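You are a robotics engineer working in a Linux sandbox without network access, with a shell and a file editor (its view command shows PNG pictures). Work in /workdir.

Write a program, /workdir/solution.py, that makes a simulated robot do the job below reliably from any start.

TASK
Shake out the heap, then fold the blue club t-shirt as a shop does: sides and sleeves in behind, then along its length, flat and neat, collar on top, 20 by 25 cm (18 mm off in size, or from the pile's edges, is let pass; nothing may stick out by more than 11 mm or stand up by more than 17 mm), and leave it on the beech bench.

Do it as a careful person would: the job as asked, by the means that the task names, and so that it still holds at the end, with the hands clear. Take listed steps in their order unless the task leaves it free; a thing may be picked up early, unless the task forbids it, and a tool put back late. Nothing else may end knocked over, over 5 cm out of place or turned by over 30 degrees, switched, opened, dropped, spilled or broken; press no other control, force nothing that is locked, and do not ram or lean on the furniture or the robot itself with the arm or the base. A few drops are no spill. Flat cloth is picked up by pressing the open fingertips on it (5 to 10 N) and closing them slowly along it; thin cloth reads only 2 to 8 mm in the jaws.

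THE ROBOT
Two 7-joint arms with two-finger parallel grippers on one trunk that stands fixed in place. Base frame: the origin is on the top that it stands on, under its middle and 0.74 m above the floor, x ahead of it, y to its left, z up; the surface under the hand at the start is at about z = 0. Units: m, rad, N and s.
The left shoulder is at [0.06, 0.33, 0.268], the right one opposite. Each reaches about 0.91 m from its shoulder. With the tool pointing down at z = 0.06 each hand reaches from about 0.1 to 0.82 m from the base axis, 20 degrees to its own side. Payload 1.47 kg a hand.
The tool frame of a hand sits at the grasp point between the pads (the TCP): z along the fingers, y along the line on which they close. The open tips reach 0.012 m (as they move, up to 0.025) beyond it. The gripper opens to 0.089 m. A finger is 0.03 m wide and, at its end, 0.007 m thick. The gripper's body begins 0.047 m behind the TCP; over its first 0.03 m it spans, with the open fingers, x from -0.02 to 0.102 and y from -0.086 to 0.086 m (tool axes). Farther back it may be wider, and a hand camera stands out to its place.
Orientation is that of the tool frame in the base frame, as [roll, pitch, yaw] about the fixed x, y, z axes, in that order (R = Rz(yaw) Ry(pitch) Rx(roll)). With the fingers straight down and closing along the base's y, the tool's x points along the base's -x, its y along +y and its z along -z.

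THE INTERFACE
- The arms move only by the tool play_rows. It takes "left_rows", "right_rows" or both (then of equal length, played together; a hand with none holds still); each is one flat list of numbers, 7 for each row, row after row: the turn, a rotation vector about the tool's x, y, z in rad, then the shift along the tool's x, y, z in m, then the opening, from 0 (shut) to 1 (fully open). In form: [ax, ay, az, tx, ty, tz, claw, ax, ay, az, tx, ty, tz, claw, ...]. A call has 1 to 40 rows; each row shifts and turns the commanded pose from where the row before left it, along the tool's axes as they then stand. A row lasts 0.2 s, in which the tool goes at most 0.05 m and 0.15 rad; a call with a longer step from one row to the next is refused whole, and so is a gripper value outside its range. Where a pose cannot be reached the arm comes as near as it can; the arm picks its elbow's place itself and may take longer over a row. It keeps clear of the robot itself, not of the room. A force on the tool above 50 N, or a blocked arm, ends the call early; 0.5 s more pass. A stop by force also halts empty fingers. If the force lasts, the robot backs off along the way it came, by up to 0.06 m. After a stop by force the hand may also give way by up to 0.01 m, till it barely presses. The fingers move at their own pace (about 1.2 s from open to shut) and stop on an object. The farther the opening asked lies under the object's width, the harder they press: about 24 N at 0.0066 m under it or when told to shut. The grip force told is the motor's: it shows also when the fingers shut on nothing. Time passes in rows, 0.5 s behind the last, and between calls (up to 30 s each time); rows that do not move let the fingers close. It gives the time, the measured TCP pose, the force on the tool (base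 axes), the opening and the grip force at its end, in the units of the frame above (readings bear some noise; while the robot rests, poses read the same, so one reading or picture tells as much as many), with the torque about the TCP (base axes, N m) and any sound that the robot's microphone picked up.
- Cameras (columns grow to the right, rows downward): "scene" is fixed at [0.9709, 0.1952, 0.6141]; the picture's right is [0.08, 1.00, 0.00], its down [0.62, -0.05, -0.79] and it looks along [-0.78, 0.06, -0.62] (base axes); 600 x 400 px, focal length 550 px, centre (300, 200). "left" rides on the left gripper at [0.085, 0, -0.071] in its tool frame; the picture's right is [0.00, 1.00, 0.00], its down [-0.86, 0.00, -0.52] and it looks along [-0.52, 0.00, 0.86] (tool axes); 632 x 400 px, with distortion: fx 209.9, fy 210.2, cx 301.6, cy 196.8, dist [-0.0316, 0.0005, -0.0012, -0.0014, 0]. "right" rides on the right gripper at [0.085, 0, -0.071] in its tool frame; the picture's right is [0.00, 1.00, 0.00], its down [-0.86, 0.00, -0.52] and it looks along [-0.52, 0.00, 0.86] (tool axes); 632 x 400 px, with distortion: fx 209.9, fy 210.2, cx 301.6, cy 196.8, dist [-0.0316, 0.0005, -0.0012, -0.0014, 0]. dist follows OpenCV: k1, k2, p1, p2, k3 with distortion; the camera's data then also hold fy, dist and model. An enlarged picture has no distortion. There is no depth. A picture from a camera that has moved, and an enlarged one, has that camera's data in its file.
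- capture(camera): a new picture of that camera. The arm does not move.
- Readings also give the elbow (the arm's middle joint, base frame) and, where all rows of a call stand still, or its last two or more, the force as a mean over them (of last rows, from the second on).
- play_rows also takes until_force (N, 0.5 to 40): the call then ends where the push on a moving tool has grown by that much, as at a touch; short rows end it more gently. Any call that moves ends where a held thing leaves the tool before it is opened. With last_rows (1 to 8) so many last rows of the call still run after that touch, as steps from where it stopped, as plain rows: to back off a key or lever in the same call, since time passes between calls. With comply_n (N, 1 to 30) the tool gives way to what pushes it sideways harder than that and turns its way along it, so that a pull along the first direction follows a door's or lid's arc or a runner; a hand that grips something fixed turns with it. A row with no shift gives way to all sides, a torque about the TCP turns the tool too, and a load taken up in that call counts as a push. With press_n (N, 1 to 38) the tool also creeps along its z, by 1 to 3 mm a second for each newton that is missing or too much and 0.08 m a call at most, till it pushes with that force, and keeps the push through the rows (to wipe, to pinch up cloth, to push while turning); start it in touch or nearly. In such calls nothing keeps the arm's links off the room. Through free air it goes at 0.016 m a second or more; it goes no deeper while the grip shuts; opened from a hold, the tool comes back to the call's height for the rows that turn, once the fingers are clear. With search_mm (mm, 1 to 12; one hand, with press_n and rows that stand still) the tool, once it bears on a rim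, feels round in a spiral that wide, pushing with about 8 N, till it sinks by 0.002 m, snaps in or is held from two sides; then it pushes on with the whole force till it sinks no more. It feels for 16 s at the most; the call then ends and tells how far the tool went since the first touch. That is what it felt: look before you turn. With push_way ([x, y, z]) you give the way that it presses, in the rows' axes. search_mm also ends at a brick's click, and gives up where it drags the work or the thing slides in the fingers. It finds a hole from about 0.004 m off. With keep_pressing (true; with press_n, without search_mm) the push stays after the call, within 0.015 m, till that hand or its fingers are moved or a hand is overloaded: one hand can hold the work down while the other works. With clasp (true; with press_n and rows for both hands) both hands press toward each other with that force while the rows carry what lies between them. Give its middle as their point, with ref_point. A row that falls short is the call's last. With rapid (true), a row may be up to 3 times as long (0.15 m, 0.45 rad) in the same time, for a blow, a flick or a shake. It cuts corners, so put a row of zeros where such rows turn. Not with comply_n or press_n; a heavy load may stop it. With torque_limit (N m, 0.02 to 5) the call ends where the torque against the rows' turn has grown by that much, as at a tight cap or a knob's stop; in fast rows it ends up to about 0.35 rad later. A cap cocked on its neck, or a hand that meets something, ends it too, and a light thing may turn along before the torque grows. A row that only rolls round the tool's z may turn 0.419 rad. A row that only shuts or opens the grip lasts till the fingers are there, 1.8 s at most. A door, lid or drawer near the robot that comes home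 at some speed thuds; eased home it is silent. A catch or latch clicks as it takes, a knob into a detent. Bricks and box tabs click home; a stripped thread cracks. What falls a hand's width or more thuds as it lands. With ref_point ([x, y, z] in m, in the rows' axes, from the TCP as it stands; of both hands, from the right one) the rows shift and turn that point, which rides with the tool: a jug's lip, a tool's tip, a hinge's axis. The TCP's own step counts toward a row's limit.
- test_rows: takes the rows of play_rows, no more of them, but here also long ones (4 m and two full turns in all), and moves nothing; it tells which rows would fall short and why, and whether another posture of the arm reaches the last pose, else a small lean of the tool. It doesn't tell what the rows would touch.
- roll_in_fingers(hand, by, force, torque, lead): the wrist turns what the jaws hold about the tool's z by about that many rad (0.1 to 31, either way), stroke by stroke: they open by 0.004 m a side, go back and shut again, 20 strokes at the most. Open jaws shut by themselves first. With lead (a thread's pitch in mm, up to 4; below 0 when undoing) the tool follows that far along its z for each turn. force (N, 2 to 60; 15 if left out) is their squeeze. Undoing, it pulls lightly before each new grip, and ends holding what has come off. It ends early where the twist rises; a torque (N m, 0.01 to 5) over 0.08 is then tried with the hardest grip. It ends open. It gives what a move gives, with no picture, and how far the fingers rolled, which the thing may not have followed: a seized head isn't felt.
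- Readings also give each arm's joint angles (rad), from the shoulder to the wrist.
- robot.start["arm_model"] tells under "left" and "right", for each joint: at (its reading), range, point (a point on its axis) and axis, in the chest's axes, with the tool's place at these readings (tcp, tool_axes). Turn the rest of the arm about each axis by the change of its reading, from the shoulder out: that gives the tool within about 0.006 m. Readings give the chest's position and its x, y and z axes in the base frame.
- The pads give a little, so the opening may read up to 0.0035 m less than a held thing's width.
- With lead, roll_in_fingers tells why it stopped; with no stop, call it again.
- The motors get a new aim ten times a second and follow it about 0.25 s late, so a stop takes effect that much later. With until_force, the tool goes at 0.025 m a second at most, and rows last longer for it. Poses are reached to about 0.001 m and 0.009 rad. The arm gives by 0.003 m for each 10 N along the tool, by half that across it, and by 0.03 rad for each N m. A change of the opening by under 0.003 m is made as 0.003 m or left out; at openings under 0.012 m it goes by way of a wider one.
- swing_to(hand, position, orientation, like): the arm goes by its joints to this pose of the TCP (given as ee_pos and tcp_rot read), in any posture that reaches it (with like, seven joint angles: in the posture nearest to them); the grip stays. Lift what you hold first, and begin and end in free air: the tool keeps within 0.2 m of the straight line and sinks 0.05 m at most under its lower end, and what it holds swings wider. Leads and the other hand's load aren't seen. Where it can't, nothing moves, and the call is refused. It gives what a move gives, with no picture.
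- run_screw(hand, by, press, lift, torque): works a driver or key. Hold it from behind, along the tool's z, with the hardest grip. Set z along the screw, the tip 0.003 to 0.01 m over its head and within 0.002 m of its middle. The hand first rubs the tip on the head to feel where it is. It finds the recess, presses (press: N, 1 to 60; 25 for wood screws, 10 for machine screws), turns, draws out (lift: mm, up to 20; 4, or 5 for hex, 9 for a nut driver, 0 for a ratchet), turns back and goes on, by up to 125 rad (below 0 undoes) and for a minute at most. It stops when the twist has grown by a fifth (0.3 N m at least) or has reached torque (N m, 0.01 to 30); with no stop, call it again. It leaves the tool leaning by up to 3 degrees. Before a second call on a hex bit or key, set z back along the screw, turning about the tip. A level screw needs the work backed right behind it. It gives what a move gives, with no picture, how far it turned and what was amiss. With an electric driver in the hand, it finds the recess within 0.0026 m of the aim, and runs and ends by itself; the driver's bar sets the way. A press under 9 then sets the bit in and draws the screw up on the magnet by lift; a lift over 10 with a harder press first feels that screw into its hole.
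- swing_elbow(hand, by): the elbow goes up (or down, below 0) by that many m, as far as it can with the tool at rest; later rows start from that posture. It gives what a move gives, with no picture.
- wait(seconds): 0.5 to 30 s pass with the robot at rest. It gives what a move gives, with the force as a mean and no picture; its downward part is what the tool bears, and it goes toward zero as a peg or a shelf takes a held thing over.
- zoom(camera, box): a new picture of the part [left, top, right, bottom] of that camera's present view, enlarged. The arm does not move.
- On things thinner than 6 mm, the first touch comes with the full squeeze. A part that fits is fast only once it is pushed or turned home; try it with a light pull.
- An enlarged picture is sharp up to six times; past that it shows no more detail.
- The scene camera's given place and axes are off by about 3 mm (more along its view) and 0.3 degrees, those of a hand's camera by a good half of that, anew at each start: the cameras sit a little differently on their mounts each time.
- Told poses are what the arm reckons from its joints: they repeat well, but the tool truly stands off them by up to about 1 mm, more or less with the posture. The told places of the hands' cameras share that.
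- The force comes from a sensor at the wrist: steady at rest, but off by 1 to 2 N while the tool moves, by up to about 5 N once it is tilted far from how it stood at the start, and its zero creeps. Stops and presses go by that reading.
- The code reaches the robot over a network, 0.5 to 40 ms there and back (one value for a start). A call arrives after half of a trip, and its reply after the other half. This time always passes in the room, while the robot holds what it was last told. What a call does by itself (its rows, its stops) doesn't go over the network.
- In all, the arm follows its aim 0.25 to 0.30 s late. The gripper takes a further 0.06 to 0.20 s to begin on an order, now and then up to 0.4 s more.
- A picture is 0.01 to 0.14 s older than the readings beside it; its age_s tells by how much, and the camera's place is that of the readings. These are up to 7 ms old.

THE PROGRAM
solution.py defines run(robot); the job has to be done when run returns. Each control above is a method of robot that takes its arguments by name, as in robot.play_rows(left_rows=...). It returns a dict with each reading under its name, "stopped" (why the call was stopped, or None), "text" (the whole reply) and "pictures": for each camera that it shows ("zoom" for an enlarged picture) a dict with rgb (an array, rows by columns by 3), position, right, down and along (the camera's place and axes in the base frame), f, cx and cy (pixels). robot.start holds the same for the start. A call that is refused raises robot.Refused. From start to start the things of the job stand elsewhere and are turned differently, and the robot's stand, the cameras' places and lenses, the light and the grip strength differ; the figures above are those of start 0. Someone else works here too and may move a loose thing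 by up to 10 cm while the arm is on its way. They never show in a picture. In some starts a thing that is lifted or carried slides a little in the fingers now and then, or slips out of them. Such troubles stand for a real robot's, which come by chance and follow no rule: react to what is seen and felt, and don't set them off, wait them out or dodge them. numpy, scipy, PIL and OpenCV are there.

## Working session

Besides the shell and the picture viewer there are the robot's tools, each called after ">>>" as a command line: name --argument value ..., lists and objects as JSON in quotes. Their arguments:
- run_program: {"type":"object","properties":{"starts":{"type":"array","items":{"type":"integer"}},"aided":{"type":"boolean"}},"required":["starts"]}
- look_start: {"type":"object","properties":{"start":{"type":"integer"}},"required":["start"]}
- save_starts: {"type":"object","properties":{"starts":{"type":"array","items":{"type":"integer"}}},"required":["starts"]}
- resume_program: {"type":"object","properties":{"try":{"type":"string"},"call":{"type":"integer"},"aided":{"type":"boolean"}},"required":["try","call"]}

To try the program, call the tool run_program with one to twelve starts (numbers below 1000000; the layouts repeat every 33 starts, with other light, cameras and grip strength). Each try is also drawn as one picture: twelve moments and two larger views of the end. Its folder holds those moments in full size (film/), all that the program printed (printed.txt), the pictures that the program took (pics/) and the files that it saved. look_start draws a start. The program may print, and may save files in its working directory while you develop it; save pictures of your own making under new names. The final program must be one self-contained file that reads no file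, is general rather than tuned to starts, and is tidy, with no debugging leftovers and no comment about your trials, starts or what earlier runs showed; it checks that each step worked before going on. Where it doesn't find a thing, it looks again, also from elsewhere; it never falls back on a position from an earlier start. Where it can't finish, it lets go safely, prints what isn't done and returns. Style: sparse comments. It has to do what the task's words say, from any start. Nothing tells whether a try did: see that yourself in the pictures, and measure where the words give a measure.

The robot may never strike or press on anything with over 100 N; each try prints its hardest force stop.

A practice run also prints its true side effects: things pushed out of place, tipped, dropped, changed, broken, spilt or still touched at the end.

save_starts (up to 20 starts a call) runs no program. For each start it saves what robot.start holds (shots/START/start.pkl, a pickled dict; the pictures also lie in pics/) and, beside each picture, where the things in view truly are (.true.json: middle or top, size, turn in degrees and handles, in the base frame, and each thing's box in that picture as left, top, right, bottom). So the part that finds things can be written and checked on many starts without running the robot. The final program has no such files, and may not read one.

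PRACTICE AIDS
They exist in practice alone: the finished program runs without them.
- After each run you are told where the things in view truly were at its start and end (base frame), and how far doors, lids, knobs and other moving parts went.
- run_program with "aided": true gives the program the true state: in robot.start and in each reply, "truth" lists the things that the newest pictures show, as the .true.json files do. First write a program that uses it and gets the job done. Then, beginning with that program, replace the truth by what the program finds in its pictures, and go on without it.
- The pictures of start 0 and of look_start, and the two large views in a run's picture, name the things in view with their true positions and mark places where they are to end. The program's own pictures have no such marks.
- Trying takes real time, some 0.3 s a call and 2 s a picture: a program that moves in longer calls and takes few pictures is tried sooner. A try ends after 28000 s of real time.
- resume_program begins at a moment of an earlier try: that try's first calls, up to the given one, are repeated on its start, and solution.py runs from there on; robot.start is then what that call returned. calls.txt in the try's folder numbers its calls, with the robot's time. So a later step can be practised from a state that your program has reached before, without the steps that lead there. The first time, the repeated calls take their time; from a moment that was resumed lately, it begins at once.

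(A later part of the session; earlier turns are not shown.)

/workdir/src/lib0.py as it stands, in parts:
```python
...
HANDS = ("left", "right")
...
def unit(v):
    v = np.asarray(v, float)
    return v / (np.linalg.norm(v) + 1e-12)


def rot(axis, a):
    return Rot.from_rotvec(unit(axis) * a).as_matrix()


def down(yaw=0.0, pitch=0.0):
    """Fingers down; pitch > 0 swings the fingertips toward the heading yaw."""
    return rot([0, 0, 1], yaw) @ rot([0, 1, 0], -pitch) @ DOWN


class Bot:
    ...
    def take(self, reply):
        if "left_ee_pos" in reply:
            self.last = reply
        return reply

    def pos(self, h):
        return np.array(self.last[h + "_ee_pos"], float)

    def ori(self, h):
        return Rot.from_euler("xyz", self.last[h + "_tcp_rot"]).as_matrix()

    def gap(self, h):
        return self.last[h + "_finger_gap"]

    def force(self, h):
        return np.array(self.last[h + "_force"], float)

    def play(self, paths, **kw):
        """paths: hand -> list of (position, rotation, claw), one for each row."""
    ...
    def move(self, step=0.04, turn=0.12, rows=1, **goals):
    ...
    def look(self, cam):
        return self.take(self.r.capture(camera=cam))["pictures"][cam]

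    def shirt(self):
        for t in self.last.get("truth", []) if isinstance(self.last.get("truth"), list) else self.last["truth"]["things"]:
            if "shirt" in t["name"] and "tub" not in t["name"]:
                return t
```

View /workdir/runs/004_start0/film.png

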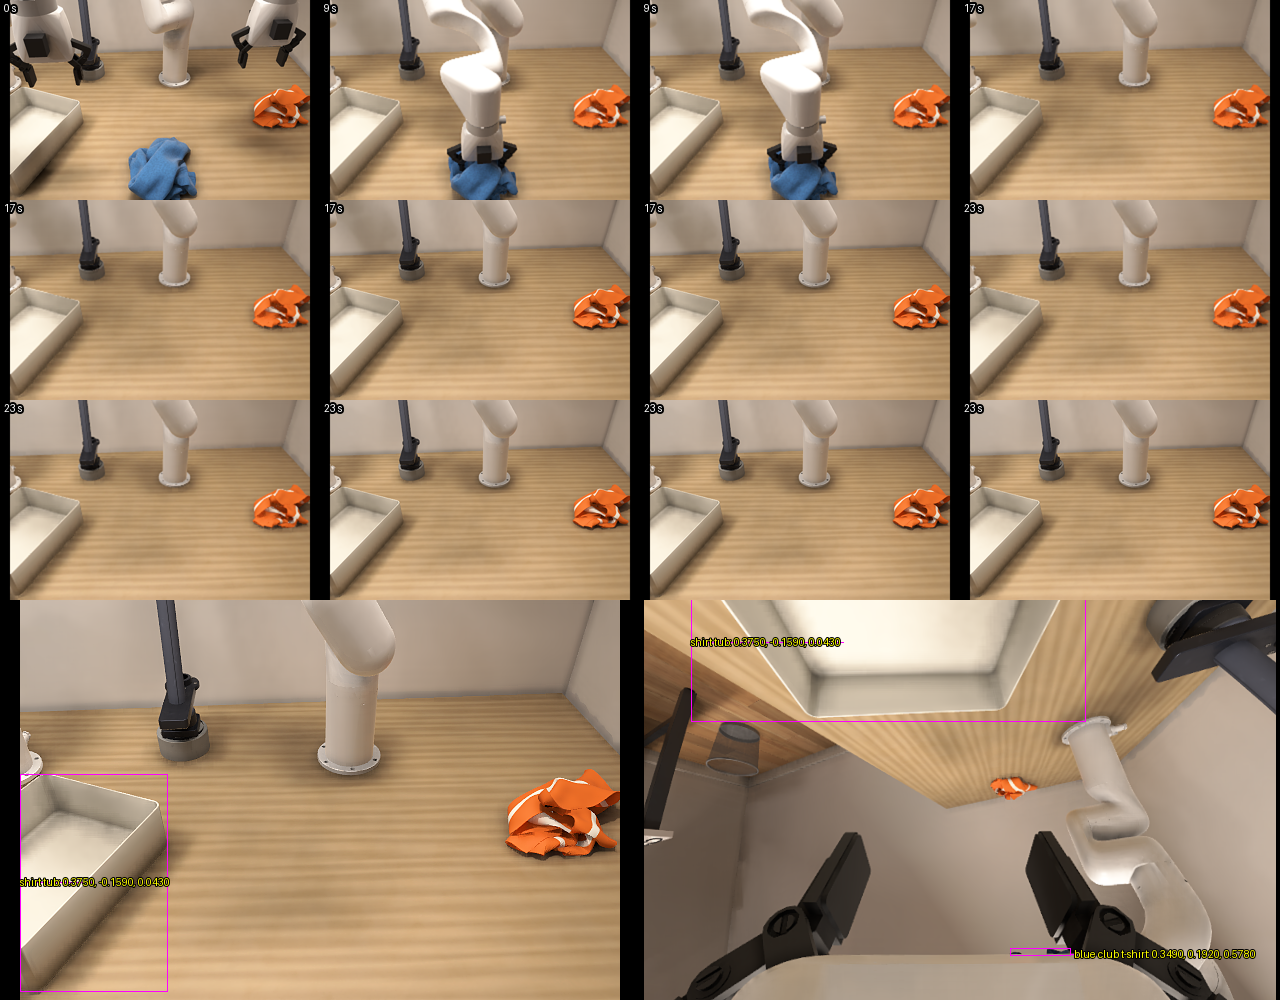

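```bash
cd /workdir
cat > src/kin.py <<'E'
class Arm:
    def __init__(self, model, chest):
        self.q0 = np.array(model["at"])
        self.lim = np.array(model["range"])
        self.pt = np.array(model["point"]) + chest
        self.ax = np.array([unit(a) for a in model["axis"]])
        self.tcp = np.array(model["tcp"]) + chest
        self.R = Rot.from_matrix(np.array(model["tool_axes"]).T).as_matrix()
        self.K = np.array([np.cross(np.eye(3), a) for a in self.ax])
        self.K2 = self.K @ self.K

    def fk(self, q):
        d = (q - self.q0)[:, None, None]
        turns = np.eye(3) + np.sin(d) * self.K + (1 - np.cos(d)) * self.K2
        R, t = np.eye(3), np.zeros(3)
        pts, axs = np.empty((7, 3)), np.empty((7, 3))
        for i in range(7):
            pts[i], axs[i] = R @ self.pt[i] + t, R @ self.ax[i]
            R = R @ turns[i]
            t = pts[i] - R @ self.pt[i]
        return R @ self.tcp + t, R @ self.R, pts, axs

    def ik(self, p, R, q, rest=None, steps=60, margin=0.08):
        q = np.array(q, float)
        for i in range(steps):
            p0, R0, pts, axs = self.fk(q)
            e = np.r_[p - p0, 0.3 * cv2.Rodrigues(R @ R0.T)[0].ravel()]
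            err = np.linalg.norm(e)
            if err < 5e-4 and (rest is None or i > steps // 3):
                break
            J = np.vstack([np.cross(axs, p0 - pts).T, 0.3 * axs.T])
            Ji = J.T @ np.linalg.inv(J @ J.T + 3e-4 * np.eye(6))
            dq = Ji @ e
            if rest is not None and i < steps * 2 // 3:
                dq += 0.2 * (np.eye(7) - Ji @ J) @ (rest - q)
            q = np.clip(q + dq / max(1, np.abs(dq).max() / 0.4), self.lim[:, 0] + margin, self.lim[:, 1] - margin)
        return q, err
E
cat > k1.py <<'E'
exec(open('src/lib0.py').read()); exec(open('src/kin.py').read())
np.set_printoptions(precision=2,suppress=True,linewidth=200)
d=pickle.load(open('shots/0/start.pkl','rb'))
A={h:Arm(d['arm_model'][h],np.array(d['chest position'])) for h in HANDS}
print(A['left'].fk(np.array([-1.649, -0.557, 0.906, 0.855, 0.756, 2.506, 2.971]))[:2])
print(A['right'].fk(np.array([1.82, -2.021, -0.768, 2.557, -1.023, 1.646, -3.053]))[0])
for h in HANDS: print(h,A[h].fk(np.zeros(7)))
rest=np.array([0,-0.3,0,2.0,0,1.3,0])
for h in HANDS:
  s=1 if h=='left' else -1
  for nm,p,R in [('down',[.45,.1*s,.03],down(np.pi)),('downhi',[.35,.2*s,.6],down(np.pi)),
     ('hi fwd camup',[.45,.1*s,.8],down(np.pi,-np.pi/2)),('hi fwd camup45',[.45,.1*s,.75],down(np.pi,-np.pi/4)),
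     ('hi inward',[.4,.0*s,.8],down(np.pi-s*0.8,-np.pi/2)),
     ('low side 60',[.4,.0*s,.12],down(np.pi-s*0.8,-1.0)),('low side 90',[.4,.0*s,.15],down(np.pi-s*0.8,-1.5)),('low side far',[.45,-.24*s,.12],down(np.pi-s*0.96,-1.2))]:
    t=time.time()
    q,e=A[h].ik(np.array(p),R,rest,rest)
    print(h,nm,q,round(e,4),'elbow',A[h].fk(q)[2][3],'toolz',R[:,2],'toolx',R[:,0],round(time.time()-t,3))
E
python3 k1.py
```

```text
(array([0.35, 0.19, 0.6 ]), array([[-1.  , -0.  , -0.  ],
       [-0.  ,  1.  ,  0.01],
       [ 0.  ,  0.01, -1.  ]]))
[ 0.35 -0.2   0.31]
left (array([-0.04,  0.33,  1.15]), array([[-1.,  0., -0.],
       [-0., -1., -0.],
       [-0., -0.,  1.]]), array([[ 0.06,  0.33,  0.27],
       [ 0.06,  0.33,  0.27],
       [ 0.06,  0.33,  0.56],
       [ 0.11,  0.33,  0.56],
       [ 0.04,  0.33,  0.9 ],
       [ 0.04,  0.33,  0.9 ],
       [-0.04,  0.33,  1.  ]]), array([[ 0.,  0., -1.],
       [-0.,  1.,  0.],
       [ 0., -0., -1.],
       [-0.,  1., -0.],
       [ 0.,  0., -1.],
       [-0.,  1.,  0.],
       [ 0.,  0., -1.]]))
right (array([-0.04, -0.33,  1.15]), array([[-1.,  0., -0.],
       [-0., -1.,  0.],
       [-0.,  0.,  1.]]), array([[ 0.06, -0.33,  0.27],
       [ 0.06, -0.33,  0.27],
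       [ 0.06, -0.33,  0.56],
       [ 0.11, -0.33,  0.56],
       [ 0.04, -0.33,  0.9 ],
       [ 0.04, -0.33,  0.9 ],
       [-0.04, -0.33,  1.  ]]), array([[ 0.,  0.,  1.],
       [ 0.,  1.,  0.],
       [-0., -0.,  1.],
       [-0.,  1., -0.],
       [-0.,  0.,  1.],
       [-0.,  1., -0.],
       [-0.,  0.,  1.]]))
left down [ 0.4   0.3   0.13  2.31 -0.07  0.54  0.58] 0.0005 elbow [0.18 0.27 0.53] toolz [ 0.  0. -1.] toolx [ 1. -0.  0.] 0.005
left downhi [ 0.16 -0.07  0.23  0.92  0.02  2.28  0.4 ] 0.0001 elbow [0.09 0.31 0.56] toolz [ 0.  0. -1.] toolx [ 1. -0.  0.] 0.006
left hi fwd camup [-0.4  -0.65  0.61  1.66 -0.21  0.51  0.54] 0.0005 elbow [-0.06  0.25  0.53] toolz [ 1. -0. -0.] toolx [ 0. -0.  1.] 0.003
left hi fwd camup45 [ 0.85  0.17  0.01  0.49 -0.59  1.83  0.5 ] 0.0102 elbow [0.13 0.25 0.55] toolz [ 0.71 -0.   -0.71] toolx [ 0.71 -0.    0.71] 0.009
left hi inward [ 0.58 -0.46  0.14  1.73  0.34  0.3  -0.26] 0.0 elbow [-0.01  0.37  0.55] toolz [ 0.7  -0.72 -0.  ] toolx [ 0. -0.  1.] 0.006
left low side 60 [ 0.45  0.33  0.31  2.81  0.01 -0.98 -0.12] 0.0 elbow [0.18 0.25 0.53] toolz [ 0.59 -0.6  -0.54] toolx [ 0.38 -0.39  0.84] 0.007
left low side 90 [ 0.29  0.84  0.44  2.67 -0.17 -1.58 -0.37] 0.0699 elbow [0.29 0.24 0.43] toolz [ 0.69 -0.72 -0.07] toolx [ 0.05 -0.05  1.  ] 0.008
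left low side far [ 0.82  0.81  0.21  2.    0.08 -0.87 -0.19] 0.0 elbow [0.22 0.14 0.43] toolz [ 0.53 -0.76 -0.36] toolx [ 0.21 -0.3   0.93] 0.006
right down [ 0.4   0.3   0.13  2.31 -0.07  0.54  0.58] 0.0005 elbow [ 0.18 -0.27  0.53] toolz [ 0.  0. -1.] toolx [ 1. -0.  0.] 0.003
right downhi [ 0.16 -0.07  0.23  0.92  0.02  2.28  0.4 ] 0.0001 elbow [ 0.09 -0.31  0.56] toolz [ 0.  0. -1.] toolx [ 1. -0.  0.] 0.006
right hi fwd camup [-0.4  -0.65  0.61  1.66 -0.21  0.51  0.54] 0.0005 elbow [-0.06 -0.25  0.53] toolz [ 1. -0. -0.] toolx [ 0. -0.  1.] 0.003
right hi fwd camup45 [ 0.86  0.17 -0.01  0.48 -0.59  1.83  0.5 ] 0.01 elbow [ 0.13 -0.25  0.55] toolz [ 0.71 -0.   -0.71] toolx [ 0.71 -0.    0.71] 0.009
right hi inward [ 0.58 -0.46  0.14  1.73  0.34  0.3  -0.26] 0.0 elbow [-0.01 -0.37  0.55] toolz [ 0.7   0.72 -0.  ] toolx [0. 0. 1.] 0.006
right low side 60 [ 0.45  0.33  0.31  2.81  0.01 -0.98 -0.12] 0.0 elbow [ 0.18 -0.25  0.53] toolz [ 0.59  0.6  -0.54] toolx [0.38 0.39 0.84] 0.006
right low side 90 [ 0.29  0.84  0.44  2.67 -0.17 -1.58 -0.37] 0.0701 elbow [ 0.29 -0.24  0.43] toolz [ 0.69  0.72 -0.07] toolx [0.05 0.05 1.  ] 0.008
right low side far [ 0.82  0.81  0.21  2.    0.08 -0.87 -0.19] 0.0 elbow [ 0.22 -0.14  0.43] toolz [ 0.53  0.76 -0.36] toolx [0.21 0.3  0.93] 0.006
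```

```bash
cd /workdir && cat > src/vis0.py <<'E'
REST = np.array([0, -0.3, 0, 2.0, 0, 1.3, 0])


def aim(heading, tilt=0.0, roll=0.0):
    """Fingers down, camera toward the heading; tilt swings the fingers up toward the heading."""
    return rot([0, 0, 1], heading) @ rot([0, 1, 0], -tilt) @ np.diag([1.0, -1.0, -1.0]) @ rot([0, 0, 1], roll)


def project(pic, P):
    d = np.asarray(P, float) - pic["position"]
    z = np.maximum(d @ pic["along"], 1e-3)
    x, y = d @ pic["right"] / z, d @ pic["down"] / z
    if "dist" in pic:
        k1, k2, p1, p2, _ = pic["dist"]
        r2 = np.minimum(x * x + y * y, 6.0)
        k = 1 + k1 * r2 + k2 * r2 * r2
        x, y = x * k + 2 * p1 * x * y + p2 * (r2 + 2 * x * x), y * k + p1 * (r2 + 2 * y * y) + 2 * p2 * x * y
    return np.stack([pic["f"] * x + pic["cx"], pic.get("fy", pic["f"]) * y + pic["cy"]], -1)


def ortho(pic, c, half, res=0.002, z=0.0):
    n = int(2 * half / res)
    g = (np.arange(n) - n / 2) * res
    P = np.stack([c[0] - g[:, None] + 0 * g, c[1] - g + 0 * g[:, None], np.full((n, n), z)], -1)
    uv = project(pic, P).astype(np.float32)
    return cv2.remap(pic["rgb"], uv[..., 0] - 0.5, uv[..., 1] - 0.5, cv2.INTER_LINEAR), P


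def blue(rgb):
    f = rgb.astype(np.float32)
    return (f[..., 2] > 1.2 * f[..., 0] + 8) & (f[..., 1] > f[..., 0] + 3)
E
cat > src/e2.py <<'E'

def run(robot):
    b = Bot(robot)
    A = {h: Arm(robot.start["arm_model"][h], np.array(robot.start["chest position"])) for h in HANDS}
    t0 = time.time()
    def say(s):
        print(f"[{time.time()-t0:.0f}s real, clock {b.last['clock']}]", s, np.round(b.pos('left'),3), np.round(b.pos('right'),3), b.gap('left'), b.gap('right'), b.force('left'), b.force('right'), b.last['left_joint angles'], b.last['right_joint angles'])
        for l in b.last["text"].split("\n"):
            if "reach" in l or "stop" in l: print("   !!", l)
    def truth(cam):
        try:
            t = b.shirt()
            print("   truth", t and {k: t[k] for k in ("own_corners", "neck", "lies_open")})
            return t
        except Exception as e:
            print("no truth", e)
    def swing(h, p, R):
        q, e = A[h].ik(np.array(p), R, REST, REST)
        try:
            b.take(robot.swing_to(hand=h, position=[float(x) for x in p], orientation=Rot.from_matrix(R).as_euler("xyz").tolist(), like=q.tolist()))
        except robot.Refused as ex:
            print("refused", ex)
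            b.move(**{h: (p, R)})
    def snap(cam, box=None):
        p = b.look(cam)
        t = truth(cam)
        if box: robot.zoom(camera=cam, box=box)
        return p, t
    c = np.array(b.shirt()["centre"])
    swing("left", [0.42, 0.25, 0.35], aim(-0.3, 0.3)); say("swing l")
    swing("right", [0.35, -0.25, 0.5], aim(1.3, 1.45)); say("swing r")
    p, t = snap("left")
    im, P = ortho(p, c, 0.25, z=0.01)
    m = cv2.morphologyEx(blue(im).astype(np.uint8), cv2.MORPH_OPEN, np.ones((3, 3)))
    k = max(cv2.findContours(m, cv2.RETR_EXTERNAL, cv2.CHAIN_APPROX_NONE)[0], key=len)[:, 0]
    pts = P[k[:, 1], k[:, 0], :2]
    mid = P[m > 0][:, :2].mean(0)
    tip = pts[np.argmax(np.linalg.norm(pts - mid, axis=1))]
    d = unit(tip - mid)
    g = tip - 0.018 * d
    yaw = np.arctan2(d[1], d[0])
    yaw = (yaw + np.pi / 2) % np.pi - np.pi / 2
    print("tip", tip, "yaw", yaw)
    b.move(left=([*g, 0.10], aim(yaw), 0.5)); say("over")
    snap("left")
    b.move(left=([*g, 0.03], aim(yaw), 0.5)); say("near")
    b.move(left=(None, None, 0.5), rows=3, press_n=7); say("pressed")
    b.move(left=(None, None, 0.0), rows=6, press_n=7); say("shut")
    b.move(left=([0.45, 0.2, 0.8], aim(-0.3, 1.45)), step=0.048); say("up")
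    snap("right", [116, 0, 516, 400]); snap("scene")
    p0, R0 = b.pos("left"), b.ori("left")
    b.play({"left": [(p0 + [0, 0, dz], R0, 0.0) for dz in (-0.14, -0.14, 0, 0, -0.14, -0.14, 0, 0, 0)]}, rapid=True); say("shaken")
    p, t = snap("right", [116, 0, 516, 400]); snap("scene")
    t = t or b.shirt()
    for holder, taker, s in (("left", "right", 1), ("right", "left", -1)):
        C = np.array(t["own_corners"])
        low = C[np.argmin(C[:, 2])]
        R = aim(1.0 if taker == "right" else -0.9, 1.1)
        tgt = low + [0, 0, 0.02]
        print("target", tgt)
        b.move(**{taker: (tgt - 0.10 * R[:, 2], R, 1.0)}, step=0.048); say("pre")
        p, t2 = snap(taker)
        if t2:
            C = np.array(t2["own_corners"]); tgt = C[np.argmin(C[:, 2])] + [0, 0, 0.02]
        b.move(**{taker: (tgt, R, 1.0)}); say("at")
        snap(taker)
        b.move(**{taker: (None, None, 0.0)}); say("closed")
        if holder == "left":
            b.move(left=([0.45, 0.35, 0.65], aim(-0.6, 1.2), 0.0), right=([0.45, 0.1, 0.5], aim(0.6, 1.3)), step=0.048); say("mid")
            b.move(left=(None, None, 1.0)); say("let go")
            b.move(left=([0.35, 0.55, 0.5], aim(-1.1, 1.45)), right=([0.5, 0.1, 0.8], aim(0.7, 1.45)), step=0.048); say("up2")
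            p0, R0 = b.pos("right"), b.ori("right")
            b.play({"right": [(p0 + [0, 0, dz], R0, 0.0) for dz in (-0.14, -0.14, 0, 0, 0)]}, rapid=True); say("shaken")
            p, t = snap("left", [116, 0, 516, 400]); snap("scene")
            t = t or b.shirt()
    L = np.linalg.norm(b.pos("left") - b.pos("right")) - 0.02
    print("span", L)
    b.move(left=([0.55, 0.25 + L / 2, 0.42], aim(0, 0.5)), right=([0.55, 0.25 - L / 2, 0.42], aim(0, 0.5)), step=0.048); say("spread")
    snap("scene"); snap("left"); snap("right")
    b.move(left=([0.55, 0.25 + L / 2, 0.25], aim(0, 0.3)), right=([0.55, 0.25 - L / 2, 0.25], aim(0, 0.3)), step=0.048); say("low")
    b.move(left=([0.28, 0.25 + L / 2, 0.11], aim(0, 0.0)), right=([0.28, 0.25 - L / 2, 0.11], aim(0, 0.0)), step=0.048); say("laid")
    b.move(left=(None, None, 1.0), right=(None, None, 1.0))
    b.move(left=([0.45, 0.3, 0.45], aim(0, 0.3)), right=([0.35, -0.1, 0.4], aim(0.3, 0.3)), step=0.048); say("clear")
    snap("left", [166, 0, 466, 230]); snap("scene")
E
cat src/lib0.py src/kin.py src/vis0.py src/e2.py > solution.py; python3 -m py_compile solution.py
```

```text
(no output)
```

>>> run_program --starts '[0,9,13,14]' --aided true

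```text
start 0: the program ran to its end; ended at 59 s after 44 calls; force stops 0; side effects: none; picture: runs/005_start0/film.png
truly, at the start (base frame, m): beech bench top [0.248, 0.235, 0.0], turned -90.0 degrees; blue club t-shirt middle [0.516, 0.24, 0.032], its own corners (two of the hem, then the upper outer ends) [[0.579, 0.253, 0.002], [0.505, 0.238, 0.001], [0.408, 0.292, 0.001], [0.54, 0.32, 0.001]], the middle of its top edge [0.433, 0.324, 0.003], 18% lying open; landing pad middle [0.293, 0.663, 0.024], its own corners [[0.285, 0.669, 0.001], [0.367, 0.575, 0.01], [0.304, 0.612, 0.09], [0.189, 0.777, 0.001]], 19% lying open; shirt tub middle [0.375, -0.159, 0.043], turned -25.0 degrees
truly, at the end (base frame, m): beech bench top [0.248, 0.235, 0.0], turned -90.0 degrees; blue club t-shirt middle [0.485, 0.065, 0.024], its own corners (two of the hem, then the upper outer ends) [[0.265, 0.001, 0.013], [0.42, 0.02, 0.012], [0.478, 0.1, 0.001], [0.609, 0.068, 0.036]], the middle of its top edge [0.545, 0.051, 0.001], 27% lying open; shirt tub middle [0.375, -0.159, 0.043], turned -25.0 degrees
] [ 0.  -0.1 -0.3] [0.66, -1.229, -0.909, 2.382, 0.302, 1.047, -1.201] [1.901, 0.473, -1.73, 1.065, 0.955, 0.688, -0.354]
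   !! stops so far: 2
   !! stopped in row 4 (left hand): the arm was blocked (upper arm on something outside); the commanded pose is now the measured one
   truth {'own_corners': [[0.522, 0.116, 0.789], [0.515, 0.042, 0.679], [0.428, 0.124, 0.357], [0.549, 0.158, 0.488]], 'neck': [0.525, 0.131, 0.378], 'lies_open': 0.1}
[855s real, clock 48.0] closed [0.395 0.382 0.459] [0.501 0.1   0.8  ] 0.0 0.0042 [-0.3 -0.3 -0.2] [ 0.2  0.  -0.3] [0.66, -1.23, -0.908, 2.384, 0.302, 1.045, -1.201] [1.901, 0.473, -1.73, 1.065, 0.955, 0.688, -0.354]
   !! stops so far: 2
span 0.43477505428508284
[891s real, clock 50.7] spread [0.55  0.468 0.421] [0.55  0.033 0.42 ] 0.0 0.0042 [-0.3  0.2 -0.1] [-0.1  0.4 -0.5] [0.269, -0.29, -0.513, 1.93, -0.019, 0.979, -0.26] [1.791, 0.813, -1.721, 1.41, 0.712, 1.302, 0.236]
   !! stops so far: 2
   truth {'own_corners': [[0.556, 0.032, 0.392], [0.544, -0.017, 0.284], [0.482, 0.103, 0.001], [0.626, 0.036, 0.073]], 'neck': [0.545, 0.051, 0.002], 'lies_open': 0.1}
   truth {'own_corners': [[0.556, 0.032, 0.392], [0.544, -0.017, 0.284], [0.482, 0.103, 0.001], [0.626, 0.036, 0.073]], 'neck': [0.545, 0.051, 0.002], 'lies_open': 0.1}
   truth {'own_corners': [[0.556, 0.032, 0.392], [0.544, -0.017, 0.284], [0.482, 0.103, 0.001], [0.626, 0.036, 0.073]], 'neck': [0.545, 0.051, 0.002], 'lies_open': 0.1}
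[911s real, clock 52.1] low [0.55  0.467 0.249] [0.55  0.033 0.25 ] 0.0 0.0042 [-0.1  0.3  0.3] [0.  0.3 0.3] [0.271, -0.093, -0.562, 2.162, 0.056, 0.771, -0.33] [1.74, 0.897, -1.506, 1.642, 0.852, 1.178, 0.166]
   !! stops so far: 2
[934s real, clock 54.2] laid [0.279 0.466 0.111] [0.279 0.033 0.111] 0.0 0.0042 [ 0.2 -0.2 -0.3] [0.6 0.4 0.3] [-0.093, -0.649, -0.525, 2.913, -0.419, 0.855, -0.239] [2.492, 0.88, -1.609, 2.292, 0.995, 1.168, 0.311]
   !! stops so far: 2
[954s real, clock 59.2] clear [0.45  0.302 0.45 ] [ 0.348 -0.102  0.399] 0.0885 0.0889 [ 0.  -0.2 -0.3] [0.  0.  0.8] [0.202, -0.476, -0.08, 1.946, -0.073, 1.374, 0.134] [2.663, 0.927, -2.457, 2.129, 0.606, 1.48, -0.19]
   !! stops so far: 2
   truth {'own_corners': [[0.265, 0.001, 0.013], [0.42, 0.02, 0.012], [0.478, 0.1, 0.001], [0.609, 0.068, 0.036]], 'neck': [0.545, 0.051, 0.001], 'lies_open': 0.27}
   truth {'own_corners': [[0.265, 0.001, 0.013], [0.42, 0.02, 0.012], [0.478, 0.1, 0.001], [0.609, 0.068, 0.036]], 'neck': [0.545, 0.051, 0.001], 'lies_open': 0.27}

start 9: the program ran to its end; ended at 56 s after 44 calls; force stops 0; side effects: none; picture: runs/005_start9/film.png
truly, at the start (base frame, m): beech bench top [0.248, 0.235, 0.0], turned -90.0 degrees; blue club t-shirt middle [0.496, 0.238, 0.03], its own corners (two of the hem, then the upper outer ends) [[0.453, 0.171, 0.002], [0.52, 0.22, 0.005], [0.574, 0.201, 0.001], [0.395, 0.213, 0.001]], the middle of its top edge [0.549, 0.324, 0.009], 17% lying open; shirt tub middle [0.331, -0.162, 0.043], turned -26.0 degrees; landing pad middle [0.293, 0.663, 0.024], its own corners [[0.285, 0.669, 0.001], [0.367, 0.575, 0.01], [0.304, 0.612, 0.09], [0.189, 0.777, 0.001]], 19% lying open
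truly, at the end (base frame, m): beech bench top [0.248, 0.235, 0.0], turned -90.0 degrees; blue club t-shirt middle [0.314, 0.222, 0.013], its own corners (two of the hem, then the upper outer ends) [[0.414, 0.184, 0.002], [0.263, 0.012, 0.002], [0.292, 0.013, 0.006], [0.289, 0.522, 0.005]], the middle of its top edge [0.372, 0.277, 0.009], 32% lying open; shirt tub middle [0.331, -0.162, 0.043], turned -26.0 degrees
, 0.11, 0.544], [0.511, 0.109, 0.783], [0.531, 0.116, 0.806], [0.529, 0.198, 0.316]], 'neck': [0.515, 0.058, 0.551], 'lies_open': 0.1}
[719s real, clock 41.0] at [0.53  0.198 0.336] [0.5   0.1   0.799] 0.0888 0.0032 [-0.4  0.8 -0.1] [ 0.  -0.2 -1.2] [1.288, -0.859, -1.077, 2.566, 0.079, 0.178, -0.934] [-1.171, -0.272, 1.651, 1.121, 0.475, 0.538, -0.169]
   truth {'own_corners': [[0.434, 0.11, 0.544], [0.511, 0.109, 0.782], [0.531, 0.115, 0.806], [0.534, 0.194, 0.315]], 'neck': [0.515, 0.058, 0.55], 'lies_open': 0.1}
[751s real, clock 43.3] closed [0.53  0.198 0.336] [0.5   0.1   0.799] 0.0028 0.0032 [-0.2  0.8 -0.1] [ 0.1 -0.2 -0.9] [1.285, -0.855, -1.073, 2.571, 0.08, 0.171, -0.929] [-1.171, -0.272, 1.651, 1.121, 0.475, 0.538, -0.169]
span 0.4540831467158477
[809s real, clock 46.0] spread [0.551 0.477 0.42 ] [0.549 0.023 0.42 ] 0.0024 0.0032 [ 0.5 -0.4  0.4] [ 0.2  0.4 -0.4] [0.496, -0.326, -0.716, 1.92, -0.103, 0.981, -0.218] [-1.304, -0.571, 1.604, 1.463, 0.401, 1.178, 0.379]
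   truth {'own_corners': [[0.545, 0.188, 0.213], [0.543, 0.024, 0.399], [0.582, 0.023, 0.388], [0.546, 0.477, 0.399]], 'neck': [0.578, 0.276, 0.28], 'lies_open': 0.24}
   truth {'own_corners': [[0.545, 0.188, 0.213], [0.543, 0.024, 0.399], [0.582, 0.023, 0.388], [0.546, 0.477, 0.399]], 'neck': [0.578, 0.276, 0.28], 'lies_open': 0.24}
   truth {'own_corners': [[0.545, 0.188, 0.213], [0.543, 0.024, 0.399], [0.582, 0.023, 0.388], [0.546, 0.477, 0.399]], 'neck': [0.578, 0.276, 0.28], 'lies_open': 0.24}
[831s real, clock 47.4] low [0.55  0.478 0.25 ] [0.552 0.022 0.25 ] 0.0024 0.0032 [ 0.2 -0.5 -0.3] [ 0.2 -0.4 -0.2] [0.538, -0.105, -0.84, 2.15, 0.019, 0.771, -0.318] [-1.438, -0.658, 1.831, 1.695, 0.559, 1.021, 0.304]
[864s real, clock 50.1] laid [0.281 0.478 0.111] [0.279 0.024 0.111] 0.0024 0.0032 [-0.1 -0.3  0.1] [ 0.6 -0.1 -0.4] [0.066, -0.688, -0.726, 2.875, -0.574, 0.899, -0.157] [-0.597, -0.513, 1.573, 2.361, 0.675, 0.906, 0.515]
[890s real, clock 55.8] clear [0.45  0.303 0.45 ] [ 0.35  -0.101  0.4  ] 0.0888 0.0888 [0.1 0.1 0.4] [ 0.1 -0.5 -0.2] [0.377, -0.485, -0.197, 1.941, -0.15, 1.386, 0.201] [-0.188, -0.759, 0.585, 2.142, 0.393, 1.36, -0.002]
   truth {'own_corners': [[0.414, 0.184, 0.002], [0.263, 0.012, 0.002], [0.292, 0.013, 0.006], [0.289, 0.522, 0.005]], 'neck': [0.372, 0.277, 0.009], 'lies_open': 0.32}
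   truth {'own_corners': [[0.414, 0.184, 0.002], [0.263, 0.012, 0.002], [0.292, 0.013, 0.006], [0.289, 0.522, 0.005]], 'neck': [0.372, 0.277, 0.009], 'lies_open': 0.32}

start 13: the program ran to its end; ended at 58 s after 44 calls; force stops 0; side effects: none; picture: runs/005_start13/film.png
truly, at the start (base frame, m): beech bench top [0.248, 0.235, 0.0], turned -90.0 degrees; blue club t-shirt middle [0.498, 0.238, 0.03], its own corners (two of the hem, then the upper outer ends) [[0.466, 0.164, 0.002], [0.524, 0.224, 0.005], [0.58, 0.214, 0.001], [0.402, 0.196, 0.001]], the middle of its top edge [0.535, 0.332, 0.009], 18% lying open; shirt tub middle [0.297, -0.211, 0.043], turned 8.0 degrees; landing pad middle [0.293, 0.663, 0.024], its own corners [[0.285, 0.669, 0.001], [0.367, 0.575, 0.01], [0.304, 0.612, 0.09], [0.189, 0.777, 0.001]], 19% lying open
truly, at the end (base frame, m): beech bench top [0.248, 0.235, 0.0], turned -90.0 degrees; blue club t-shirt middle [0.309, 0.263, 0.011], its own corners (two of the hem, then the upper outer ends) [[0.281, 0.469, 0.001], [0.502, 0.244, 0.007], [0.322, -0.008, 0.014], [0.243, 0.476, 0.012]], the middle of its top edge [0.32, 0.237, 0.002], 45% lying open; shirt tub middle [0.297, -0.211, 0.043], turned 8.0 degrees
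s': [[0.521, 0.118, 0.331], [0.429, 0.152, 0.522], [0.509, 0.108, 0.777], [0.461, 0.133, 0.351]], 'neck': [0.484, 0.065, 0.586], 'lies_open': 0.09}
[762s real, clock 40.0] at [0.522 0.119 0.351] [0.5   0.099 0.798] 0.0887 0.0027 [-0.9 -0.7  0.6] [ 0.5 -0.9 -0.5] [1.412, -0.707, -0.983, 2.553, 0.171, 0.033, -0.824] [-1.19, -0.19, 1.772, 1.141, 0.274, 0.506, -0.066]
   truth {'own_corners': [[0.555, 0.082, 0.335], [0.44, 0.135, 0.518], [0.509, 0.108, 0.777], [0.504, 0.075, 0.362]], 'neck': [0.486, 0.056, 0.588], 'lies_open': 0.09}
[852s real, clock 45.5] closed [0.522 0.118 0.351] [0.5   0.099 0.798] 0.0027 0.0027 [-0.7 -0.8  0.8] [ 0.5 -1.  -0.6] [1.408, -0.702, -0.977, 2.559, 0.173, 0.023, -0.817] [-1.19, -0.19, 1.773, 1.141, 0.274, 0.506, -0.066]
span 0.4279188877464311
[894s real, clock 48.3] spread [0.55  0.464 0.42 ] [0.55  0.037 0.42 ] 0.0027 0.0032 [-0.1 -0.7 -0.4] [ 0.5  0.  -0.1] [0.429, -0.328, -0.63, 1.943, -0.101, 0.97, -0.188] [-1.367, -0.49, 1.761, 1.424, 0.258, 1.159, 0.482]
   truth {'own_corners': [[0.572, 0.454, 0.38], [0.61, 0.248, 0.179], [0.541, 0.038, 0.398], [0.572, 0.46, 0.431]], 'neck': [0.551, 0.239, 0.297], 'lies_open': 0.22}
   truth {'own_corners': [[0.572, 0.454, 0.38], [0.61, 0.248, 0.179], [0.541, 0.038, 0.398], [0.572, 0.46, 0.431]], 'neck': [0.551, 0.239, 0.297], 'lies_open': 0.22}
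   truth {'own_corners': [[0.572, 0.454, 0.38], [0.61, 0.248, 0.179], [0.541, 0.038, 0.398], [0.572, 0.46, 0.431]], 'neck': [0.551, 0.239, 0.297], 'lies_open': 0.22}
[913s real, clock 49.8] low [0.55  0.464 0.25 ] [0.55  0.036 0.25 ] 0.0027 0.0027 [ 0.  -0.7 -0.1] [0.1 0.2 0. ] [0.428, -0.108, -0.703, 2.161, 0.016, 0.778, -0.291] [-1.499, -0.593, 1.95, 1.669, 0.461, 0.995, 0.379]
[941s real, clock 52.5] laid [0.28  0.465 0.111] [0.28  0.037 0.111] 0.0027 0.0027 [ 0.1 -0.6 -0.1] [ 0.1  0.2 -0.4] [0.035, -0.691, -0.66, 2.899, -0.522, 0.894, -0.161] [-0.681, -0.321, 1.693, 2.347, 0.449, 0.805, 0.703]
[957s real, clock 58.3] clear [0.45  0.301 0.45 ] [ 0.35  -0.1    0.401] 0.0887 0.0887 [-0.3 -0.2  0.1] [ 0.2 -0.1  0. ] [0.342, -0.485, -0.173, 1.944, -0.134, 1.382, 0.187] [-0.058, -0.696, 0.522, 2.14, 0.3, 1.33, 0.08]
   truth {'own_corners': [[0.281, 0.469, 0.001], [0.502, 0.244, 0.007], [0.322, -0.008, 0.014], [0.243, 0.476, 0.012]], 'neck': [0.32, 0.237, 0.002], 'lies_open': 0.45}
   truth {'own_corners': [[0.281, 0.469, 0.001], [0.502, 0.244, 0.007], [0.322, -0.008, 0.014], [0.243, 0.476, 0.012]], 'neck': [0.32, 0.237, 0.002], 'lies_open': 0.45}

start 14: the program ran to its end; ended at 64 s after 44 calls; force stops 0; side effects: none; picture: runs/005_start14/film.png
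truly, at the start (base frame, m): beech bench top [0.248, 0.235, 0.0], turned -90.0 degrees; blue club t-shirt middle [0.495, 0.251, 0.03], its own corners (two of the hem, then the upper outer ends) [[0.482, 0.33, 0.002], [0.464, 0.249, 0.005], [0.412, 0.227, 0.001], [0.553, 0.338, 0.001]], the middle of its top edge [0.513, 0.152, 0.009], 17% lying open; shirt tub middle [0.352, -0.127, 0.043], turned 27.0 degrees; landing pad middle [0.293, 0.663, 0.024], its own corners [[0.284, 0.669, 0.001], [0.367, 0.575, 0.01], [0.304, 0.612, 0.09], [0.189, 0.777, 0.001]], 19% lying open
truly, at the end (base frame, m): beech bench top [0.248, 0.235, 0.0], turned -90.0 degrees; blue club t-shirt middle [0.363, 0.253, 0.009], its own corners (two of the hem, then the upper outer ends) [[0.301, 0.508, 0.002], [0.484, 0.319, 0.006], [0.313, -0.017, 0.003], [0.532, 0.367, 0.008]], the middle of its top edge [0.43, 0.108, 0.002], 47% lying open; shirt tub middle [0.352, -0.127, 0.043], turned 27.0 degrees
s real, clock 50.2] at [0.506 0.116 0.17 ] [0.481 0.099 0.68 ] 0.0883 0.0026 [-0.8 -0.9  0.4] [-2.5 -0.3  0.6] [1.95, -0.843, -1.731, 2.738, -0.164, -0.48, -0.913] [0.595, 0.466, 1.042, 0.55, 1.937, -1.023, -2.635]
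   truth {'own_corners': [[0.532, 0.075, 0.154], [0.513, 0.147, 0.32], [0.499, 0.114, 0.671], [0.461, 0.051, 0.218]], 'neck': [0.429, 0.145, 0.481], 'lies_open': 0.09}
[856s real, clock 52.5] closed [0.506 0.116 0.17 ] [0.481 0.099 0.68 ] 0.0016 0.0026 [-1.1 -0.7  0.1] [-2.6 -0.5  0.7] [1.951, -0.848, -1.733, 2.737, -0.164, -0.482, -0.913] [0.595, 0.466, 1.042, 0.55, 1.939, -1.023, -2.635]
span 0.4905845865280306
[869s real, clock 53.5] spread [0.514 0.192 0.22 ] [0.487 0.089 0.652] 0.0016 0.0026 [-1.3 -0.7  0.2] [-2.6 -0.2  0.5] [1.428, -0.675, -1.302, 2.765, -0.07, -0.199, -0.705] [0.581, 0.532, 1.222, 0.531, 1.759, -1.155, -2.585]
   !! right hand out of reach, approached as far as the arm can: row 2 (row 2: the arm is stretched; short by 0.027 m and 0.105 rad)
   truth {'own_corners': [[0.527, 0.167, 0.204], [0.539, 0.179, 0.295], [0.505, 0.103, 0.641], [0.458, 0.099, 0.186]], 'neck': [0.407, 0.127, 0.46], 'lies_open': 0.08}
   truth {'own_corners': [[0.527, 0.167, 0.204], [0.539, 0.179, 0.295], [0.505, 0.103, 0.641], [0.458, 0.099, 0.186]], 'neck': [0.407, 0.127, 0.46], 'lies_open': 0.08}
   truth {'own_corners': [[0.527, 0.167, 0.204], [0.539, 0.179, 0.295], [0.505, 0.103, 0.641], [0.458, 0.099, 0.186]], 'neck': [0.407, 0.127, 0.46], 'lies_open': 0.08}
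[906s real, clock 56.6] low [0.551 0.496 0.249] [0.548 0.004 0.25 ] 0.0016 0.0026 [-0.4 -0.5 -0.4] [-0.6  0.7 -0.4] [0.728, -0.094, -1.066, 2.126, 0.03, 0.778, -0.363] [0.524, 1.103, 1.063, 0.429, 1.977, -1.611, -2.271]
[932s real, clock 58.9] laid [0.28  0.495 0.11 ] [0.28  0.006 0.111] 0.0016 0.0026 [ 0.2 -0.1  0.1] [ 0.2  0.4 -0.1] [0.127, -0.682, -0.838, 2.834, -0.632, 0.918, -0.168] [0.258, 0.613, 1.021, 1.895, 2.517, -0.998, -1.578]
[950s real, clock 64.3] clear [0.449 0.3   0.45 ] [ 0.35  -0.101  0.4  ] 0.0883 0.089 [-0.5  0.  -0.1] [-0.5 -0.1  0.1] [0.438, -0.497, -0.229, 1.948, -0.183, 1.386, 0.23] [-0.794, 0.335, 1.946, 1.618, 2.606, -1.443, -2.286]
   truth {'own_corners': [[0.301, 0.508, 0.002], [0.484, 0.319, 0.006], [0.313, -0.017, 0.003], [0.532, 0.367, 0.008]], 'neck': [0.43, 0.108, 0.002], 'lies_open': 0.47}
   truth {'own_corners': [[0.301, 0.508, 0.002], [0.484, 0.319, 0.006], [0.313, -0.017, 0.003], [0.532, 0.367, 0.008]], 'neck': [0.43, 0.108, 0.002], 'lies_open': 0.47}
```

```bash
cd /workdir; cat > mont.py <<'E'
import sys,glob
from PIL import Image,ImageDraw
def mont(files,out,cols=4,w=474):
    ims=[Image.open(f).convert('RGB') for f in files]
    h=int(w*max(i.height/i.width for i in ims))
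    W=Image.new('RGB',(cols*w,h*((len(ims)+cols-1)//cols)))
    for k,(f,i) in enumerate(zip(files,ims)):
        i=i.resize((w,int(w*i.height/i.width)),Image.LANCZOS); ImageDraw.Draw(i).text((3,3),f.replace('runs/','').replace('pics/','')[-34:],fill=(255,255,0))
        W.paste(i,((k%cols)*w,(k//cols)*h))
    W.save(out)
if __name__=='__main__':
    fs=[f for a in sys.argv[4:] for f in sorted(glob.glob(a))]
    mont(fs,sys.argv[1],int(sys.argv[2]),int(sys.argv[3]))
E
ls runs/005_start14/pics/*.png | xargs -n1 basename | tr '\n' ' '; grep real runs/005_start14/printed.txt | cut -c1-130; python3 mont.py pics/m.png 5 400 'runs/005_start14/pics/0*[1-9]*.png'
```

```text
000_left.png 000_right.png 000_scene.png 004_left.png 006_left.png 013_right.png 014_zoom.png 015_scene.png 017_right.png 018_zoom.png 019_scene.png 021_right.png 023_right.png 032_left.png 033_zoom.png 034_scene.png 036_left.png 038_left.png 042_scene.png 043_left.png 044_right.png 051_left.png 052_zoom.png 053_scene.png [5s real, clock 3.9] swing l [0.42 0.25 0.35] [ 0.463 -0.     0.24 ] 0.089 0.089 [-0.6 -0.3 -0.1] [0.1 0.1 0.1] [0.161, -0.616, 0.
[8s real, clock 6.0] swing r [0.42 0.25 0.35] [ 0.35 -0.25  0.5 ] 0.089 0.089 [-0.7 -0.3  0. ] [-1.4 -0.5  2.1] [0.161, -0.616, 0.
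[14s real, clock 9.3] over [0.544 0.359 0.1  ] [ 0.35  -0.25   0.499] 0.0445 0.089 [0.  0.2 0.1] [-1.4 -0.5  2.1] [-0.136, 0.229, 
[33s real, clock 10.3] near [0.543 0.356 0.031] [ 0.35  -0.25   0.499] 0.0445 0.089 [0.2 0.  0.3] [-1.5 -0.5  1.9] [-0.12, 0.374, 
[55s real, clock 11.5] pressed [0.545 0.356 0.026] [ 0.35  -0.25   0.499] 0.0448 0.089 [ 0.1 -0.6  5.4] [-1.4 -0.5  2. ] [-0.12, 0
[264s real, clock 19.1] shut [0.546 0.356 0.028] [ 0.35  -0.25   0.499] 0.007 0.089 [ 1.3 -0.7  7.7] [-1.4 -0.5  2. ] [-0.119, 0.3
[428s real, clock 23.2] up [0.452 0.198 0.796] [ 0.35  -0.25   0.499] 0.0038 0.089 [-2.1 -1.  -0.3] [-1.3 -0.6  2.1] [0.473, -0.59
[499s real, clock 26.0] shaken [0.451 0.199 0.796] [ 0.35  -0.25   0.499] 0.0038 0.089 [-2.1 -1.3 -0.3] [-1.3 -0.6  2.1] [0.464, -
[551s real, clock 28.5] pre [0.452 0.199 0.796] [0.437 0.151 0.381] 0.0038 0.089 [-2.2 -1.1 -0.3] [-1.5 -0.7  1.3] [0.464, -0.599,
[584s real, clock 30.6] at [0.451 0.199 0.796] [0.484 0.223 0.334] 0.0038 0.089 [-2.1 -1.3 -0.3] [-1.4 -0.8  1.2] [0.464, -0.599, 
[629s real, clock 34.5] closed [0.451 0.199 0.796] [0.484 0.223 0.334] 0.0038 0.0026 [-2.3 -1.1 -0.2] [-1.3 -0.6  1.2] [0.464, -0.
[660s real, clock 36.9] mid [0.451 0.351 0.651] [0.451 0.1   0.498] 0.0038 0.0026 [-1.7 -1.2 -0.4] [-1.9 -0.1  1. ] [0.845, -0.955
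[694s real, clock 39.8] let go [0.451 0.35  0.651] [0.451 0.1   0.498] 0.0883 0.0026 [-1.6 -1.   0.3] [-2.2 -0.2  0.4] [0.841, -0.
[720s real, clock 41.8] up2 [0.379 0.493 0.542] [0.48 0.1  0.68] 0.0883 0.0026 [-1.  -1.   0.4] [-2.3  0.   0.7] [0.929, -1.478, -
[782s real, clock 46.0] shaken [0.379 0.493 0.542] [0.481 0.1   0.68 ] 0.0883 0.0026 [-1.1 -1.1  0.4] [-2.4  0.   0.5] [0.929, -1.
[820s real, clock 48.9] pre [0.454 0.186 0.216] [0.481 0.099 0.68 ] 0.0883 0.0026 [-1.  -0.8  0.4] [-2.5 -0.3  0.3] [1.29, -0.937,
[832s real, clock 50.2] at [0.506 0.116 0.17 ] [0.481 0.099 0.68 ] 0.0883 0.0026 [-0.8 -0.9  0.4] [-2.5 -0.3  0.6] [1.95, -0.843, 
[856s real, clock 52.5] closed [0.506 0.116 0.17 ] [0.481 0.099 0.68 ] 0.0016 0.0026 [-1.1 -0.7  0.1] [-2.6 -0.5  0.7] [1.951, -0.
[869s real, clock 53.5] spread [0.514 0.192 0.22 ] [0.487 0.089 0.652] 0.0016 0.0026 [-1.3 -0.7  0.2] [-2.6 -0.2  0.5] [1.428, -0.
[906s real, clock 56.6] low [0.551 0.496 0.249] [0.548 0.004 0.25 ] 0.0016 0.0026 [-0.4 -0.5 -0.4] [-0.6  0.7 -0.4] [0.728, -0.094
[932s real, clock 58.9] laid [0.28  0.495 0.11 ] [0.28  0.006 0.111] 0.0016 0.0026 [ 0.2 -0.1  0.1] [ 0.2  0.4 -0.1] [0.127, -0.68
[950s real, clock 64.3] clear [0.449 0.3   0.45 ] [ 0.35  -0.101  0.4  ] 0.0883 0.089 [-0.5  0.  -0.1] [-0.5 -0.1  0.1] [0.438, -0
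```

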